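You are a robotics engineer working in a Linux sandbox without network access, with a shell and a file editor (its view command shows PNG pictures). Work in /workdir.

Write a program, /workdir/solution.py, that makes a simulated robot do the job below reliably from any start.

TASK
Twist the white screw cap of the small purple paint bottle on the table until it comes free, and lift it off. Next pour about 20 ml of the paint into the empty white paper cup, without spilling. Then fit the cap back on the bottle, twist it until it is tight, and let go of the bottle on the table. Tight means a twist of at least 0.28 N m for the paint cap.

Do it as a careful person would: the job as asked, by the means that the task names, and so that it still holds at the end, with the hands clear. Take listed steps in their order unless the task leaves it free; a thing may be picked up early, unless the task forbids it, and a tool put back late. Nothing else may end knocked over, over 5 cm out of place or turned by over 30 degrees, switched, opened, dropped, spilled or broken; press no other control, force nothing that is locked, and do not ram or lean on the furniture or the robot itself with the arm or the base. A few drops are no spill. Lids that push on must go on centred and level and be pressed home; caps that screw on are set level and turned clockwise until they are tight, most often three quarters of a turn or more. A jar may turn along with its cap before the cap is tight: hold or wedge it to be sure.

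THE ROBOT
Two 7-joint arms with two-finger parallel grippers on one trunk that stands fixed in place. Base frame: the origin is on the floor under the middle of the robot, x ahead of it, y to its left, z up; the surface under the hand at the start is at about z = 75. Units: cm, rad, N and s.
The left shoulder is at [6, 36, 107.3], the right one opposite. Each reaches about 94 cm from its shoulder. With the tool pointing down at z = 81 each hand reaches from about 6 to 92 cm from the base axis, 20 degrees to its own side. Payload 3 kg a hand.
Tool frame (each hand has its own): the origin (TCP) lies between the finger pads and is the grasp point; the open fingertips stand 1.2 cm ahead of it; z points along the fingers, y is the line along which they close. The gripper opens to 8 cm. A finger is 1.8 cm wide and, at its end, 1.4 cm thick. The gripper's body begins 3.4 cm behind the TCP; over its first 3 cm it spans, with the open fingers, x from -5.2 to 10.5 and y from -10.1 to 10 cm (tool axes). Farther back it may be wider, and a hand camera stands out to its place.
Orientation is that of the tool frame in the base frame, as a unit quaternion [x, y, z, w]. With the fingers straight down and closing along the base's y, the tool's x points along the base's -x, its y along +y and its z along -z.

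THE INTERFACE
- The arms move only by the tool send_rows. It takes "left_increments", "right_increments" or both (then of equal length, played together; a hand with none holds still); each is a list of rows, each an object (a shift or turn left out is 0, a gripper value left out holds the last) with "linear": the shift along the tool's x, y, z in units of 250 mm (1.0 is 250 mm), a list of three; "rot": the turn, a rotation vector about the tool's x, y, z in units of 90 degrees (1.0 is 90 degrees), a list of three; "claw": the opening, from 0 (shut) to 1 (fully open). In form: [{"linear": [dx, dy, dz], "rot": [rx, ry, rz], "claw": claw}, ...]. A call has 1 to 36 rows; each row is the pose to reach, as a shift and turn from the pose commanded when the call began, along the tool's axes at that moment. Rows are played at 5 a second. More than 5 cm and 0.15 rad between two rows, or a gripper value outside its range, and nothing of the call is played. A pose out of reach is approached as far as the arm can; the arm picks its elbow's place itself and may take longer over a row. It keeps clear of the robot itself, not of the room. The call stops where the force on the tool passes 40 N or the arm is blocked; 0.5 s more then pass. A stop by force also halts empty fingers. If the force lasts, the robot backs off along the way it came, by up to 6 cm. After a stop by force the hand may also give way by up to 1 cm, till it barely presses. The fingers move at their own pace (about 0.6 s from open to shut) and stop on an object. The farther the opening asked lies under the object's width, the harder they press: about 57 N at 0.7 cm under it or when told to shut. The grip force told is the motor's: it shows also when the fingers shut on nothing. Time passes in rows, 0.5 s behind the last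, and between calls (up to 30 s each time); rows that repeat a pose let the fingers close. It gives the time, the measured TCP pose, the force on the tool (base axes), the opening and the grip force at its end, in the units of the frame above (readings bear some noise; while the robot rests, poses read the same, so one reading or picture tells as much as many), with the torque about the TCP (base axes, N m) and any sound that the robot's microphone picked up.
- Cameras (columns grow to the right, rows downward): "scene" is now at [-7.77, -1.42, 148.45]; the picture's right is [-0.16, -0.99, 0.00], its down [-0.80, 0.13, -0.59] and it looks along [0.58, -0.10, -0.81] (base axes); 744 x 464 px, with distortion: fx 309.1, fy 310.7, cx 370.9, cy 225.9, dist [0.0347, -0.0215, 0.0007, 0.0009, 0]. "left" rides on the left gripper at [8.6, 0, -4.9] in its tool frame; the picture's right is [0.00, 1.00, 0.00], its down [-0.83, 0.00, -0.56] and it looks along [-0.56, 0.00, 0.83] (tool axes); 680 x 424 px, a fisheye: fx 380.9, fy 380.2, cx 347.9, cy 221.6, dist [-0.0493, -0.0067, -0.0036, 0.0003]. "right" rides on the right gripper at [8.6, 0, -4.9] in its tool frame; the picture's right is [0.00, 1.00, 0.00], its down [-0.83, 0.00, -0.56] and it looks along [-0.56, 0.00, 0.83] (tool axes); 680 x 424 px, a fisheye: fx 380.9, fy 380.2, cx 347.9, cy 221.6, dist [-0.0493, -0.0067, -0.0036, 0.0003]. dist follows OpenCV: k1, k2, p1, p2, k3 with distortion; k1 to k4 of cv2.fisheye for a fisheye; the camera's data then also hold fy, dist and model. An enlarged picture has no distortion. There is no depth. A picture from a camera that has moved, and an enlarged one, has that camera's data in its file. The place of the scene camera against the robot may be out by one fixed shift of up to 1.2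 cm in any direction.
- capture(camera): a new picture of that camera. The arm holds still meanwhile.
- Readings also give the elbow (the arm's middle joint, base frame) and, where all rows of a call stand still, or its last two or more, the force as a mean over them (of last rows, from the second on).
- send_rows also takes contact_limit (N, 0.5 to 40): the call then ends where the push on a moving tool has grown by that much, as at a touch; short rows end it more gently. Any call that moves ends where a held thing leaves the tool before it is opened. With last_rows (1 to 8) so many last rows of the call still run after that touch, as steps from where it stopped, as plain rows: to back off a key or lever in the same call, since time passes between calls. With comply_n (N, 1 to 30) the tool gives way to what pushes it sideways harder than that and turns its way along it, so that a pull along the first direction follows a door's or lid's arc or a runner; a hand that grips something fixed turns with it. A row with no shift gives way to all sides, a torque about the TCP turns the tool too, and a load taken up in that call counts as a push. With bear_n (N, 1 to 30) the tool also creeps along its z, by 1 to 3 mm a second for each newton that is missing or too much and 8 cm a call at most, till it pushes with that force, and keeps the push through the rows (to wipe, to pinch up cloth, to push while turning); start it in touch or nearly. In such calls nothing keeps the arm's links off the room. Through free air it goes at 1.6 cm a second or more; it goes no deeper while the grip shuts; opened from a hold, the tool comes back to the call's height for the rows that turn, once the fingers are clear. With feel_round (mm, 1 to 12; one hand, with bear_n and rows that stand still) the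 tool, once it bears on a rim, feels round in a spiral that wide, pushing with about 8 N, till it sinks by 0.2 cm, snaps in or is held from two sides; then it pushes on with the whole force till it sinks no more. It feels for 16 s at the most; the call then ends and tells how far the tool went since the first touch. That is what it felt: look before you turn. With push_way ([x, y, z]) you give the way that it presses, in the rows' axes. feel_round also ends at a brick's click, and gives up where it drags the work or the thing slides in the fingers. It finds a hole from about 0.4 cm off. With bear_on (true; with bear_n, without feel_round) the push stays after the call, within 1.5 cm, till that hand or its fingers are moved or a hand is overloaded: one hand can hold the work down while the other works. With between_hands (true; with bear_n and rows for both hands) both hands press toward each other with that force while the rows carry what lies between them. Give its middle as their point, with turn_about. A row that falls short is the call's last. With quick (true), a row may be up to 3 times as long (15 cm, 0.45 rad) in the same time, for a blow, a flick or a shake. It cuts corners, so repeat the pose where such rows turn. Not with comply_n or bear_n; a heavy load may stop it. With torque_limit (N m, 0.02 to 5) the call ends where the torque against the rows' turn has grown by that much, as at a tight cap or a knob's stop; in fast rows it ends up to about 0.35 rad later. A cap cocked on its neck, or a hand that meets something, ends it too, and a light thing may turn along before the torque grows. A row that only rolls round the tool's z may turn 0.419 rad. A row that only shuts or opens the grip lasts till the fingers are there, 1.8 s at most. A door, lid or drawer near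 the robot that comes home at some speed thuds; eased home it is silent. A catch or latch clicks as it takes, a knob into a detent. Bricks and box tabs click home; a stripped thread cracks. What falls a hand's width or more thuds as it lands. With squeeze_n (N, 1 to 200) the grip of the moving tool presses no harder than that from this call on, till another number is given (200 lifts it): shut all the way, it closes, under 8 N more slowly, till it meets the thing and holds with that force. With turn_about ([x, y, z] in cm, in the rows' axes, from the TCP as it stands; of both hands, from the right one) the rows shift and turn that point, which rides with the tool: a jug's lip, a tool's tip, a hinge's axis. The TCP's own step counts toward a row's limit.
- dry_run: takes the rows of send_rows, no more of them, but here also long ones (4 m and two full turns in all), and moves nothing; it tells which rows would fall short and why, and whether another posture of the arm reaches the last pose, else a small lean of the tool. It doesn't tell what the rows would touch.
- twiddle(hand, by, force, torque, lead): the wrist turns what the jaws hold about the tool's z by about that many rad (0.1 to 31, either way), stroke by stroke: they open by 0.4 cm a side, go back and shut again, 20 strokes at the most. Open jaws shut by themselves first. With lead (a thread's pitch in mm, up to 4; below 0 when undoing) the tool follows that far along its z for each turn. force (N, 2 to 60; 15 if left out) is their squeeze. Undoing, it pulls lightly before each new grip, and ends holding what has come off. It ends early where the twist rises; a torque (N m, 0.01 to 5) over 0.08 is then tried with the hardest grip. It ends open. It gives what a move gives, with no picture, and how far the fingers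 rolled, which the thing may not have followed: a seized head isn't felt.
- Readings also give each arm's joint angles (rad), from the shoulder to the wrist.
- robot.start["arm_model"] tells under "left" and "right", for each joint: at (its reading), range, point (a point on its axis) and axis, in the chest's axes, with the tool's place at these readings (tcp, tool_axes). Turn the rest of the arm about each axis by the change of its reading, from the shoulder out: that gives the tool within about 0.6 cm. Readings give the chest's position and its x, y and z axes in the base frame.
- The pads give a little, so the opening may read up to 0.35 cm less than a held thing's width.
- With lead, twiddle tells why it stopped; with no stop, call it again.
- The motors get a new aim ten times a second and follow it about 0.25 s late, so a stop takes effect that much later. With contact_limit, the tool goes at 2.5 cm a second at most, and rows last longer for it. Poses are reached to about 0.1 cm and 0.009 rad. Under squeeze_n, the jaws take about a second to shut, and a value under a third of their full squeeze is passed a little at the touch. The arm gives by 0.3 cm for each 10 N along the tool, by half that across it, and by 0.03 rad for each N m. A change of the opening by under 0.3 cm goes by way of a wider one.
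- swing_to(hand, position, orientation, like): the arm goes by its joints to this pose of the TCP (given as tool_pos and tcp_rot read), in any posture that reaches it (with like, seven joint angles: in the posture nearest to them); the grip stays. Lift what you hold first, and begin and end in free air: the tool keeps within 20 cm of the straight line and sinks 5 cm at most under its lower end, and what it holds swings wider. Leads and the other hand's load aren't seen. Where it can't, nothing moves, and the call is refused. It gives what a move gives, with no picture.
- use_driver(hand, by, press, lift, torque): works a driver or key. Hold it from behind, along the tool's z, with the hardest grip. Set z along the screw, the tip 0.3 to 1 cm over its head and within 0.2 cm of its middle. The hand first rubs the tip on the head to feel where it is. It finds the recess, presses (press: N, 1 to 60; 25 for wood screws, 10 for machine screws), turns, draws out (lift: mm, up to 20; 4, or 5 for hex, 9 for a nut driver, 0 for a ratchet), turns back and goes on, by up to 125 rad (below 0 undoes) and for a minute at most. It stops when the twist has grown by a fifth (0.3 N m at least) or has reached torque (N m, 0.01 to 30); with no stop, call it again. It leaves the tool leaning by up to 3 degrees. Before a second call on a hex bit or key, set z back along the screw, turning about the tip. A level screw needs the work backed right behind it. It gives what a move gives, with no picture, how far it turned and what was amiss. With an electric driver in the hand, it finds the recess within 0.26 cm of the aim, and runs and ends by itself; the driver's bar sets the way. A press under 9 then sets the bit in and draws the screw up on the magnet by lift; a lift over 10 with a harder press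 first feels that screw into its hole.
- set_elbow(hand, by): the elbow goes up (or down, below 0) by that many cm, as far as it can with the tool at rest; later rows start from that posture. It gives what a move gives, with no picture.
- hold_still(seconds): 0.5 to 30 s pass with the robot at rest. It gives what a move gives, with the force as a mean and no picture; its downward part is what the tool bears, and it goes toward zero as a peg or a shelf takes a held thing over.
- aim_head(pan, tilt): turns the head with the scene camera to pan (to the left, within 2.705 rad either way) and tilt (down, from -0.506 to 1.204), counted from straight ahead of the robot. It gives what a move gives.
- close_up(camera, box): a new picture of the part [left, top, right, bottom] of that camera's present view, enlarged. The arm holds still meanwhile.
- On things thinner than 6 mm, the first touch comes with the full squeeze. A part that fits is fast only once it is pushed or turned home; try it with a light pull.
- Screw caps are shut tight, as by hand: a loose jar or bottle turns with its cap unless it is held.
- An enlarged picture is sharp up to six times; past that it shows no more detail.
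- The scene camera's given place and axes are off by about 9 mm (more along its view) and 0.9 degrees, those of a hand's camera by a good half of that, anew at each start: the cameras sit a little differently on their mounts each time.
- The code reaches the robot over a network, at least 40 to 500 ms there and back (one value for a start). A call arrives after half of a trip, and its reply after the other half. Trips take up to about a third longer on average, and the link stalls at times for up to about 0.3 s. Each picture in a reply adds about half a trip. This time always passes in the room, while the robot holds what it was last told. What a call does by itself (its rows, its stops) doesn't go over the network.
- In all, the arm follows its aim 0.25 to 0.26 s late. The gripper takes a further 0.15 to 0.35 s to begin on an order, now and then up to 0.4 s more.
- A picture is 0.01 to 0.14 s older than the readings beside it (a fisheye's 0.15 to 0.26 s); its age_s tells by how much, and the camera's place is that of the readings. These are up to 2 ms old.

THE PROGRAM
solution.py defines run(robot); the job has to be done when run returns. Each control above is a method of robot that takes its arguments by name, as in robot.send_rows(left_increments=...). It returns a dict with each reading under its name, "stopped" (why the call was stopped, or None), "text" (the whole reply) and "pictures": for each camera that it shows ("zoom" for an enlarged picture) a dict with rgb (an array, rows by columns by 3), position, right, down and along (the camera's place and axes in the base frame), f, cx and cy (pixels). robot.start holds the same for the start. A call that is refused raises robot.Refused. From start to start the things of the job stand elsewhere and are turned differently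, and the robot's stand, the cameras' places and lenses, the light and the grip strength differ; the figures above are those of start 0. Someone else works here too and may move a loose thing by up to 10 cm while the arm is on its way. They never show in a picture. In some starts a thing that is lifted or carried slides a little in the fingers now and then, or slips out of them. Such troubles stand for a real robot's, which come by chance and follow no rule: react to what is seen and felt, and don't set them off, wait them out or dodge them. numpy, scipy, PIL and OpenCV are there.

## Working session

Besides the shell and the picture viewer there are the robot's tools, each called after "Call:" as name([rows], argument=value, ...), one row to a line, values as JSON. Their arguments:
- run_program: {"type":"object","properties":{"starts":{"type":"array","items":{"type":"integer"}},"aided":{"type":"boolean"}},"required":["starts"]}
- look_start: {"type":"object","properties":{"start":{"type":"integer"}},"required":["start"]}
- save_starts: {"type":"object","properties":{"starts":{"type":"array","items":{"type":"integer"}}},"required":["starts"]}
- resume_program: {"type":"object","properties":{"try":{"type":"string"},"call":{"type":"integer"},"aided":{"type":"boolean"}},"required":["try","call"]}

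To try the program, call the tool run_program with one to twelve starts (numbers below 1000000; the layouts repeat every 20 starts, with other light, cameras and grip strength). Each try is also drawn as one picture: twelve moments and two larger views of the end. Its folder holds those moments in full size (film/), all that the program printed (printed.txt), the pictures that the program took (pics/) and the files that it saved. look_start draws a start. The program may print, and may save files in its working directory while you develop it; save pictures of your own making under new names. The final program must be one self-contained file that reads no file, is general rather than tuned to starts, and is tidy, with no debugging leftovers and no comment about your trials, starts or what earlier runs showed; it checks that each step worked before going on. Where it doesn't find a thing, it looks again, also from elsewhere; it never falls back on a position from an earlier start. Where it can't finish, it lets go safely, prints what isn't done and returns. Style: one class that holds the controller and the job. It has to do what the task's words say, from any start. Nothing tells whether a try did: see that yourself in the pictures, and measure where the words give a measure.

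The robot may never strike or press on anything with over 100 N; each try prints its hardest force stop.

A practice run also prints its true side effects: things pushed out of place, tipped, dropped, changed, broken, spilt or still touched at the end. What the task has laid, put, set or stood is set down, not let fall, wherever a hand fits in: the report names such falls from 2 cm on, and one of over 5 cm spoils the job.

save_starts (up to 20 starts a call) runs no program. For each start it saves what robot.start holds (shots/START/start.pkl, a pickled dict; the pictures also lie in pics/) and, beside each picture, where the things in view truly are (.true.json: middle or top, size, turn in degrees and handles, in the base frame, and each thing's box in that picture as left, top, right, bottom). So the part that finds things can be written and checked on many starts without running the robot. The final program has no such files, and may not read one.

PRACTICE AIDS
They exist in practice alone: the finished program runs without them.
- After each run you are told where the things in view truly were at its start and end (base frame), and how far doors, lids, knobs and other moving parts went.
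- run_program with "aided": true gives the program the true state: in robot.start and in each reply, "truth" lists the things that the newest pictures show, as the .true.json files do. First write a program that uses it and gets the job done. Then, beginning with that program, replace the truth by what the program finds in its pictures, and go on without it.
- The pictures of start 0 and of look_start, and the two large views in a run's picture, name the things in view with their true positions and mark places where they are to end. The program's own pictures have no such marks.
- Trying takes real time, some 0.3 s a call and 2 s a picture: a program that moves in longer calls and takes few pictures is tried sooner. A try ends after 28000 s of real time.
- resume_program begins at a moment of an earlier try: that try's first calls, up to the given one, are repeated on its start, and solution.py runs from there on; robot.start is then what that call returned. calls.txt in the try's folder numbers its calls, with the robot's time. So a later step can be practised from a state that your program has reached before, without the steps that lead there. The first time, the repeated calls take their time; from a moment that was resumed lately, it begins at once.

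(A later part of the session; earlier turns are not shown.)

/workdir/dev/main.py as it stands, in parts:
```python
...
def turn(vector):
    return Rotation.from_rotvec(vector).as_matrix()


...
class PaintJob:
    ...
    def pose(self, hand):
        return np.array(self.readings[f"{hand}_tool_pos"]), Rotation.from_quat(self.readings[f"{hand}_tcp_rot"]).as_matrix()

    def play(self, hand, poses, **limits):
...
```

```bash
cd /workdir; sed -n 420,925p dev/main.py
```

```text
            change *= 1 - 2 * np.pi / np.linalg.norm(change)
        count = 1 + int(max(np.linalg.norm(position - origin) / step, np.linalg.norm(change) / twist))
        return [(origin + (position - origin) * k / count, axes @ turn(change * k / count)) for k in range(1, count + 1)]

    def follow(self, hand, poses, slack=1.5):
        """Go through poses in free air and check that the last one was reached."""
        stopped = self.play(hand, poses)
        if stopped or np.linalg.norm(self.pose(hand)[0] - poses[-1][0]) > slack:
            raise Setback(f"the {hand} hand did not get where it was sent ({stopped or 'out of reach'})")

    def move(self, hand, position, rotation=None, exact=False, slack=1.5):
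        """Move in a straight line and come to rest; more gently with a load."""
        origin, axes = self.pose(hand)
        rotation = axes if rotation is None else rotation
        step = 2.0 if hand in self.loads else 3.5
        twist = 0.07 if hand == "left" and hand in self.loads else 0.13
        rest = [(position, rotation)] * 3
        if np.linalg.norm(position - origin) > 0.3 or not np.allclose(rotation, axes, atol=0.02):
            self.follow(hand, self.line(hand, position, rotation, step, twist) + rest, slack)
        if exact and np.linalg.norm(self.pose(hand)[0] - position) > 0.08:
            self.follow(hand, rest)

    def shift(self, hand, by):
        self.move(hand, self.pose(hand)[0] + by)

    def rise(self, hand, height):
        """Go straight up until the tool is at least this high over the table."""
        missing = TABLE + height - self.pose(hand)[0][2]
        if missing > 0.5:
            self.shift(hand, missing * UP)

    def touch(self, hand, position, force, step=0.12):
        """Creep towards a position. Returns whether something resisted with that force on the way."""
        rotation = self.pose(hand)[1]
        poses = self.line(hand, position, rotation, step) + [(position, rotation)] * 2
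        return self.play(hand, poses, contact_limit=force) is not None

    def roll(self, angle, **limits):
        """Turn the right hand along the thread. Returns how far it turned and whether it was stopped."""
        origin, axes = self.pose("right")
        angles = np.linspace(0, angle, 2 + int(abs(angle) / 0.1))[1:]
        poses = [(origin + axes[:, 2] * THREAD_PITCH * a / (2 * np.pi), axes @ turn([0, 0, a])) for a in angles]
        stopped = self.play("right", poses, **limits)
        rest = (axes @ turn([0, 0, angle / 2])).T @ self.pose("right")[1]
        return angle / 2 + Rotation.from_matrix(rest).as_rotvec()[2], stopped is not None

    def grip(self, hand, thing):
        """Shut the fingers on a thing, which centres it between them."""
        self.call("send_rows", **{f"{hand}_increments": [{"claw": 0}]}, squeeze_n=200)
        self.load_widths[hand] = self.readings[f"{hand}_width"]
        if not 1.7 < self.load_widths[hand] < 3.9:
            self.release(hand, 0.7)
            raise Setback(f"the {hand} hand missed its grip")
        self.note_load(hand, thing)
        shape, base, axis = self.loads[hand]
        self.loads[hand] = Thing(shape, base * (1, 0, 1), unit(axis * (1, 0, 1)))

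    def release(self, hand, opening=1.0):
        self.loads.pop(hand, None)
        if abs(self.readings[f"{hand}_width"] - 8 * opening) > 0.3:
            self.call("send_rows", **{f"{hand}_increments": [{"claw": opening}]})

    def note_load(self, hand, thing):
        origin, axes = self.pose(hand)
        self.loads[hand] = Thing(thing.shape, (thing.base - origin) @ axes, thing.axis @ axes)

    def load(self, hand):
        """What the hand holds, in the base frame."""
        origin, axes = self.pose(hand)
        shape, base, axis = self.loads[hand]
        return Thing(shape, origin + axes @ base, axes @ axis)

    def look(self, camera):
        return remount(self.call("capture", camera=camera)["pictures"][camera], self.mounts[camera])

    def look_closer(self, camera, box):
        return remount(self.call("close_up", camera=camera, box=box)["pictures"]["zoom"], self.mounts[camera])

    def check_slide(self, hand, picture):
        """See how far the hand's load has slid along its own axis."""
        thing = self.load(hand)
        axes = frame(thing.axis, self.pose(hand)[1][:, 1])
        seen, match, _ = refine([picture], thing, (0.04, 0.04, 0.5), axes=axes)
        if match > 0.35:
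            self.note_load(hand, thing._replace(base=thing.base + (seen.base - thing.base) @ thing.axis * thing.axis))

    # ------------------------------------------------------------ getting about

    def park(self, hand, downward=False):
        """Take a hand up and out to its own side. The left one ends ready to hold, unless told otherwise."""
        position, axes = self.pose(hand)
        sideways = hand == "left" and axes[2, 2] > -0.9
        if sideways and self.station is not None and np.linalg.norm(position - self.station) < 10:
            self.shift(hand, (0, 12, 1.5))
        self.rise(hand, 20)
        place = np.array([45, 42 * SIDE[hand], TABLE + 31])
        self.move(hand, place, HOLDING if sideways else from_above(0))
        holder = hand == "left" and not downward
        rotation, posture = (HOLDING, HOLDING_POSTURE) if holder else (from_above(0), DOWNWARD_POSTURE)
        if not np.allclose(self.readings[f"{hand}_joint angles"], posture, atol=0.4):
            orientation = Rotation.from_matrix(rotation).as_quat().tolist()
            self.call("swing_to", hand=hand, position=place.tolist(), orientation=orientation, like=posture)

    def sightings(self, find):
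        """Whatever find sees in one view after another: from the head, then from the right hand."""
        for pan, tilt in ((0, 0.8), (0, 1.05), (0.4, 0.8), (-0.4, 0.8)):
            self.park("right")
            self.park("left")
            if not np.allclose(self.readings["head pan, tilt"], (pan, tilt), atol=0.05):
                self.call("aim_head", pan=pan, tilt=tilt)
                self.call("hold_still", seconds=0.5)
            if thing := find(self.look_closer("scene", [242, 140, 502, 302])):
                yield thing
        for y, yaw in ((-22, 0), (-22, 120), (8, 120), (8, 0)):
            self.rise("right", 20)
            self.move("right", np.array([54, y, TABLE + 28]), from_above(yaw))
            if thing := find(self.look("right")):
                yield thing

    def look_for(self, name, find, confirm=None):
        """The first sighting that a closer look confirms."""
        for sighting in self.sightings(find):
            if thing := confirm(sighting) if confirm else sighting:
                return thing
        raise Setback(f"the {name} was not found")

    # ------------------------------------------------------------ taking and setting down

    def pick_up(self, hand, thing):
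        """Come down over a thing on the table, look once more, grip it and lift it."""
        point = grip_point(thing)
        rotation = frame(-UP, -thing.axis if lies(thing) else self.pose(hand)[1][:, 0])
        self.move(hand, at_height(point, self.pose(hand)[0][2]), rotation)
        self.move(hand, point + 4 * UP, rotation)
        amiss = self.touch(hand, point + 0.3 * UP, 8, step=0.5)
        if not amiss and not lies(thing):
            seen, match, _ = refine([self.look(hand)], thing, (0.2, 0.2, 0))
            amiss = match < 0.4 or np.linalg.norm(seen.base - thing.base) > 0.4
        if amiss:
            self.shift(hand, 5 * UP)
            raise Setback("the thing to be picked up is no longer between the fingers")
        self.move(hand, point, rotation, exact=True)
        self.grip(hand, thing)
        self.shift(hand, 2 * UP)

    def set_down(self, hand, place, rotation):
        """Put what hangs in the fingers on the table, by touch, and let go of it."""
        thing = self.load(hand)
        level = CAP_ON_TABLE if thing.shape is CAP else TABLE + BODY_RADIUS * lies(thing)
        target = at_height(place, level) - rotation @ self.loads[hand].base
        self.move(hand, at_height(target, self.pose(hand)[0][2]), rotation)
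        self.move(hand, target + 1.6 * UP, rotation)
        if not self.touch(hand, target - UP, 3):
            raise Setback("the table was not felt")
        self.release(hand)
        self.rise(hand, 23)

    def survey_bottle(self, hand, bottle):
        """Circle over the bottle, to find both its place and how the hand's camera is mounted."""
        pictures = []
        for height, yaw in ((25, 30), (13, 70), (13, -14), (13, -98)):
            rotation = from_above(bearing(grip_point(bottle)[:2] - SHOULDER[hand]) - SIDE[hand] * yaw)
            self.move(hand, at_height(grip_point(bottle), TABLE + height), rotation)
            pictures.append(self.look(hand))
            bottle = find_bottle(pictures[-1], bottle.shape, grip_point(bottle), 14)
            if bottle is None:
                raise Setback("the bottle is no longer where it was seen")
        lean = (0, 0, 0.05 * lies(bottle))
        bottle, match, mount = refine(pictures, bottle, (0.6, 0.6, 0), lean, (0.4, 0.4, 0.8, 0.008, 0.008, 0.008))
        if match < 0.6:
            raise Setback("the views of the bottle disagree")
        self.mounts[hand] += mount
        return bottle

    def fetch_bottle(self):
        """Get the bottle off the table: standing, with the right hand, or lying, with the left.

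        If it is out of that hand's reach, the other hand first brings it nearer.
        """
        while not self.loads:
            bottle = self.look_for("bottle", lambda picture: find_bottle(picture, self.bottle_shape))
            taker, helper = ("left", "right") if lies(bottle) else ("right", "left")
            hand = taker if np.linalg.norm(grip_point(bottle)[:2] - SHOULDER[taker]) < DOWNWARD_REACH else helper
            self.park(hand, downward=True)
            self.release(hand)
            bottle = self.survey_bottle(hand, bottle)
            if lies(bottle) and bottle.shape is OPEN_BOTTLE:
                self.undone.append("the open bottle fell over, so paint may be spilt")
            if self.station is None:
                x = np.clip(min(bottle.base[0] - 7, self.cup.base[0] - 19), 40, 55)
                self.station = np.array([x, 0.0, TABLE + STATION_HEIGHT])
            self.pick_up(hand, bottle)
            if (hand == "left") != lies(bottle):
                self.set_down(hand, self.station, self.pose(hand)[1])
            elif hand == "left":
                self.park(hand)

    def lay_cap_down(self):
        if "right" in self.loads and self.loads["right"].shape is CAP:
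            self.rise("right", STATION_HEIGHT + TOP_GRIP + 2.5)
            self.set_down("right", self.station + CAP_PLACE, from_above(CAP_YAW))

    def approach_cap(self, cap):
        """Come down over where the cap should be. Returns the cap as seen from there, or None."""
        for height in (15, 7):
            if np.linalg.norm((cap.base - self.station - CAP_PLACE)[:2]) > 3:
                self.park("left")
            self.move("right", at_height(cap.base, TABLE + height), from_above(CAP_YAW))
            cap = find_cap(self.look("right"), cap.base, 12)
            if cap is None:
                break
        return cap

    def fetch_cap(self):
        place = self.station + CAP_PLACE
        self.release("right")
        self.move("right", at_height(place, self.pose("right")[0][2]))
        cap = self.approach_cap(Thing(CAP, place, UP)) or self.look_for("cap", find_cap, self.approach_cap)
        inverted = upside_down(self.look("right"), cap)
        self.pick_up("right", cap)
        if inverted:
            self.flip_cap()

    # ------------------------------------------------------------ work with both hands

    def hold_bottle(self):
        """See to it that the left hand has the bottle round its middle."""
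        self.fetch_bottle()
        if "left" in self.loads:
            return
        self.release("left")
        self.move("right", self.station + TOP_GRIP * UP, from_above(STROKE_YAWS[0]))
        self.move("left", self.station + (0, 9, BODY_GRIP), HOLDING)
        self.check_slide("right", self.look("right"))
        bottle = self.load("right")
        self.move("left", bottle.base + BODY_GRIP * bottle.axis, HOLDING, exact=True)
        self.grip("left", bottle)

    def meet_at_station(self):
        """Bring the held bottle to the station, with the right hand high enough to pass over it."""
        self.rise("right", STATION_HEIGHT + TOP_GRIP + 3.5)
        if np.linalg.norm(self.load("left").base - self.station) > 3:
            self.park("left")
            self.park("right")
            self.move("left", self.station - HOLDING @ self.loads["left"].base, HOLDING)

    def over_bottle(self, height, yaw, exact=False):
        """Put the right hand on the held bottle's axis, this far above its grip on the shut cap."""
        bottle = self.load("left")
        rotation = from_above(yaw, bottle.axis)
        offset = self.loads["right"].base if "right" in self.loads else (0, 0, TOP_GRIP)
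        self.move("right", bottle.base + height * bottle.axis - rotation @ offset, rotation, exact)

    def name_bottle(self, shape):
        self.bottle_shape = shape
        self.loads = {hand: thing._replace(shape=shape) for hand, thing in self.loads.items()}

    def inspect_bottle(self):
        """See from two sides whether the cap is on the held bottle, and how the bottle sits in the hand."""
        if "right" in self.loads:
            self.release("right", 0.7)
        self.meet_at_station()
        pictures = []
        for yaw in (90, 180):
            self.over_bottle(4, yaw)
            pictures.append(self.look("right"))
        neck = self.load("left")._replace(shape=NECK)
        bare = np.mean([agreement(picture, cues(picture), neck) for picture in pictures]) > 0.3
        self.name_bottle(OPEN_BOTTLE if bare else SHUT_BOTTLE)
        axes = self.pose("left")[1]
        bottle, match, _ = refine(pictures, self.load("left"), (0.6, 0.1, 0.4), (0, 0.04 * bare, 0), axes=axes)
        if match > 0.4:
            self.note_load("left", bottle)
        elif bare:
            raise Setback("the bottle's mouth was not made out")

    def grip_top(self, yaw):
        """Have the right hand hold the top of the held bottle squarely, at this yaw."""
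        position, rotation = self.pose("right")
        deep = "right" in self.loads and abs(self.loads["right"].base[2] - TOP_GRIP) < 0.35
        if deep and np.allclose(rotation, from_above(yaw), atol=0.15):
            return
        self.release("right", 0.6)
        if np.linalg.norm(grip_point(self.load("left")) - position) > 2.5:
            self.over_bottle(3, yaw)
        self.over_bottle(0.1, yaw, exact=True)
        self.grip("right", self.load("left"))

    def pull_cap(self):
        """Pull lightly at the bottle's top. Returns whether the cap came off."""
        if self.touch("right", self.pose("right")[0] + 2.4 * self.load("left").axis, 4, step=0.25):
            return False
        self.name_bottle(OPEN_BOTTLE)
        self.loads["right"] = self.loads["right"]._replace(shape=CAP)
        return True

    def unscrew(self):
        for _ in range(3):
            self.grip_top(STROKE_YAWS[0])
            self.roll(-np.radians(np.ptp(STROKE_YAWS)))
            if self.pull_cap():
                return
        raise Setback("the cap does not come free")

    def uncap(self):
        """See to it that the left hand holds the bottle with its neck bare, and the right hand is free."""
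        self.lay_cap_down()
        self.hold_bottle()
        if "right" not in self.loads or self.bottle_shape is OPEN_BOTTLE:
            self.inspect_bottle()
        if self.bottle_shape is SHUT_BOTTLE:
            self.unscrew()
            self.lay_cap_down()
            self.inspect_bottle()
        if self.bottle_shape is SHUT_BOTTLE:
            raise Setback("the cap is still on the bottle")

    def cap_gap(self):
        """How far the held cap is above where it sits when it is shut."""
        bottle = self.load("left")
        return (self.load("right").base - bottle.base) @ bottle.axis

    def lower_cap(self, yaw):
        """Bring the held cap down, level, until it touches the bottle."""
        self.meet_at_station()
        self.over_bottle(3.5, yaw)
        self.check_slide("right", self.look("right"))
        self.over_bottle(1.8, yaw, exact=True)
        if not self.touch("right", self.pose("right")[0] - 2.8 * self.load("left").axis, 4):
            raise Setback("the cap did not meet the bottle")

    def flip_cap(self):
        """Stand the upside-down cap on the mouth, turn it over from the side and take it from above again."""
        self.lower_cap(90)
        cap, inward = self.load("right"), heading(90)
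        middle = cap.base + (CAP_SEAT + CAP_TOP) / 2 * cap.axis
        self.release("right", 0.7)
        self.shift("right", 3 * UP - 12 * inward)
        self.move("right", middle - 12 * inward, frame(inward, -UP))
        self.move("right", middle, frame(inward, -UP), exact=True)
        self.grip("right", cap)
        self.shift("right", 4.5 * UP)
        self.move("right", middle + 4.5 * UP, frame(inward, UP))
        self.move("right", middle + 0.6 * UP, frame(inward, UP), exact=True)
        self.touch("right", middle - 2 * UP, 4)
        self.release("right", 0.7)
        self.shift("right", 3 * UP - 12 * inward)
        self.park("right")
        self.grip_top(STROKE_YAWS[1])
        if not self.pull_cap():
            raise Setback("the cap has caught on the neck")

    def seat_cap(self):
        """Set the cap level on the neck; if it lands on the lip, feel for the way down."""
        self.lower_cap(STROKE_YAWS[1])
        if self.cap_gap() > 0.6:
            self.call("send_rows", right_increments=[{}] * 3, bear_n=5, feel_round=4)
        if self.cap_gap() > 0.7:
            raise Setback("the cap did not go over the neck")

    def screw_on(self):
        """Turn the seated cap until it binds, then in small steps until the twist shows that it is tight."""
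        self.name_bottle(SHUT_BOTTLE)
        turned, binds = 0.0, False
        while not binds and turned < 4 * np.pi:
            self.grip_top(STROKE_YAWS[1])
            angle, binds = self.roll(np.radians(np.ptp(STROKE_YAWS)), torque_limit=0.2)
            turned += angle
        twists = [0.0]
        while binds and turned > LEAST_TURN and max(twists) < TIGHT_TORQUE and len(twists) < 16:
            self.roll(0.04)
            twists.append((self.readings["right_ft_torque"][2] - self.readings["left_ft_torque"][2]) / 2)
        if max(twists) < LEAST_TORQUE:
            self.unscrew()
            raise Setback(f"the cap did not run true on its thread ({np.degrees(turned):.0f} degrees turned)")
        print(f"The cap is tight: {max(twists):.2f} N m after {np.degrees(turned):.0f} degrees.")

    # ------------------------------------------------------------ pouring

    def watch_cup(self, cup):
        """Put the right hand's camera where it sees into the cup. Returns the cup as seen from there, or None."""
        for height in (24, 18, 18):
            eye = cup.base + (0, -11.5, CUP_HEIGHT + height)
            self.move("right", eye - WATCHING @ CAMERA_ON_TOOL, WATCHING, slack=5)
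            expected, cup = cup, find_cup(self.look("right"), cup.base, 16)
            if cup is None or (height == 18 and np.linalg.norm(cup.base - expected.base) < 1):
                return cup
        return None

    def pouring_pose(self, tilt):
        """The left hand's pose with the bottle's lip over the cup and its foot clear of the rim."""
        cos, sin = heading(tilt)[:2]
        rotation = turn(np.cross(UP, POUR_WAY) * np.radians(tilt)) @ POURING
        lip = self.cup.base + 0.6 * POUR_WAY + (CUP_HEIGHT + max(2.4, 1.3 + MOUTH * cos)) * UP
        _, base, axis = self.loads["left"]
        return lip - MOUTH_RADIUS * (cos * POUR_WAY - sin * UP) - rotation @ (base + MOUTH * axis), rotation

    def tip(self, start, end):
        tilts = np.linspace(start, end, 2 + int(abs(end - start) / 7))[1:]
        self.follow("left", [self.pouring_pose(tilt) for tilt in tilts])

    def measure_paint(self, box):
        picture = self.look_closer("right", box)
        if agreement(picture, blur(cues(picture), 3), self.cup)[0] < 0.2:
            raise Setback("the cup is no longer under the bottle")
        if self.cup_floor is None:
            self.cup_floor = floor_height(picture, self.cup)
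        return paint_volume(picture, self.cup, self.cup_floor)

    def dose(self, box, volume):
        """Tip the bottle further while the paint runs too slowly, and right it just before the dose is in."""
        tilt, goal, flow, clock = READY_TILT, FIRST_TILT, 0.0, self.readings["clock"]
        try:
            while volume + 0.4 * flow < DOSE - 1.5 and tilt < MOST_TILT:
                self.tip(tilt, goal)
                tilt, earlier, volume = goal, volume, self.measure_paint(box)
                flow = (flow + max(0, volume - earlier) / (self.readings["clock"] - clock)) / 2
                clock = self.readings["clock"]
                goal = tilt + np.clip(0.2 * (DOSE - volume - 3 * flow), 0.6, 4)
        finally:
            if "left" in self.loads:
                self.tip(goal, READY_TILT)
        self.call("hold_still", seconds=2)  # the last drops fall into the cup
        return self.measure_paint(box)

    # ------------------------------------------------------------ the steps of the job

    def open_bottle(self):
        if self.cup is None:
            self.cup = self.look_for("white cup", find_cup)
        self.uncap()

    def pour(self):
        if "left" not in self.loads:
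            self.uncap()
        self.park("left")
        self.cup = self.watch_cup(self.cup) or self.look_for("white cup", find_cup, self.watch_cup)
        position, rotation = self.pouring_pose(READY_TILT)
        self.move("left", position + 5 * UP - 3 * POUR_WAY, rotation)
        self.move("left", position, rotation)
        picture = self.look("right")
        self.check_slide("left", picture)
        u, v = np.clip(project(picture, self.cup.base + 6 * UP), 75, np.array(picture["rgb"].shape[1::-1]) - 75)
        box = [int(u) - 75, int(v) - 75, int(u) + 75, int(v) + 75]
        volume = self.measure_paint(box)
        for _ in range(2):
            if volume < DOSE - 2:
                volume = self.dose(box, volume)
        if volume < DOSE - 2:
            raise Setback(f"only {volume:.0f} ml came out")
        print(f"Poured {volume:.1f} ml.")

    def close_bottle(self):
        self.uncap()
        self.fetch_cap()
        self.seat_cap()
        self.screw_on()

    def stand_bottle(self):
        self.lay_cap_down()
        self.fetch_bottle()
        if "right" not in self.loads:
            self.inspect_bottle()
            self.grip_top(90)
            if self.pull_cap():
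                raise Setback("the cap is too loose to carry the bottle")
        if "left" in self.loads:
            self.release("left")
            self.shift("left", (0, 14, 1.5))
        self.set_down("right", self.station, frame(-UP, self.pose("right")[1][:, 0]))
        bottle = find_bottle(self.look("right"), self.bottle_shape, self.station, 16)
        if bottle is None or lies(bottle):
            raise Setback("the bottle is not seen standing")

    def withdraw(self):
        for hand in ("right", "left"):
            if hand not in self.loads:
                self.release(hand)
                self.park(hand)

    def attempt(self, step, failure):
        """Do a step, anew after each setback, and from parked arms after several. Returns whether it was done."""
        for setbacks in range(10):
            try:
                if setbacks > 1:
                    self.withdraw()
                step()
                return True
            except Setback as setback:
                print(f"Setback: {setback}.")
        self.undone.append(failure)
        return False

    def run(self):
        opened = self.attempt(self.open_bottle, "the bottle was not opened and no paint was poured")
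        if opened:
            self.attempt(self.pour, "the 20 ml were not poured")
            self.attempt(self.close_bottle, "the cap is not screwed on tight")
        if opened or self.loads:
            self.attempt(self.stand_bottle, "the bottle does not stand on the table")
        self.attempt(self.withdraw, "the hands are not clear")
        print(f"Not done: {'; '.join(self.undone)}." if self.undone else "The job is done.")


def run(robot):
    PaintJob(robot).run()
```

```bash
cd /workdir; awk 'length>120{print FILENAME": "FNR": "length}' dev/main.py; python3 -m pyflakes dev/main.py 2>&1 | head; python3 - <<'E'
import ast,re
src=open('/workdir/dev/main.py').read()
t=ast.parse(src)
names=set()
for n in ast.walk(t):
    if isinstance(n,(ast.FunctionDef,ast.ClassDef)): names.add(n.name)
for n in t.body:
    if isinstance(n,ast.Assign):
        for x in ast.walk(n.targets[0]):
            if isinstance(x,ast.Name): names.add(x.id)
print([n for n in names if len(re.findall(r'\b'+n+r'\b',src))<2])
E
ls runs | tail -20
```

```text
dev/main.py: 394: 124
dev/main.py: 422: 121
python3.13: No module named pyflakes
['__init__']
013_start30
013_start32
013_start7
014_start12
014_start14
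014_start18
014_start22
014_start27
014_start33
014_start36
014_start37
014_start44
014_start46
015_start0
015_start12
015_start14
015_start19
015_start22
015_start27
015_start44
```

```bash
cd /workdir; python3 - <<'E'
p='dev/main.py'
s=open(p).read()
a='''        return np.array(self.readings[f"{hand}_tool_pos"]), Rotation.from_quat(self.readings[f"{hand}_tcp_rot"]).as_matrix()
'''
b='''        position, quaternion = self.readings[f"{hand}_tool_pos"], self.readings[f"{hand}_tcp_rot"]
        return np.array(position), Rotation.from_quat(quaternion).as_matrix()
'''
assert a in s; s=s.replace(a,b)
a='''        return [(origin + (position - origin) * k / count, axes @ turn(change * k / count)) for k in range(1, count + 1)]
'''
b='''        parts = np.arange(1, count + 1) / count
        return [(origin + (position - origin) * part, axes @ turn(change * part)) for part in parts]
'''
assert a in s; s=s.replace(a,b)
open(p,'w').write(s)
E
cp dev/main.py dev/main_v4.py; cp dev/main.py solution.py; python3 -c "import ast;ast.parse(open('solution.py').read())"
```

```text
(no output)
```

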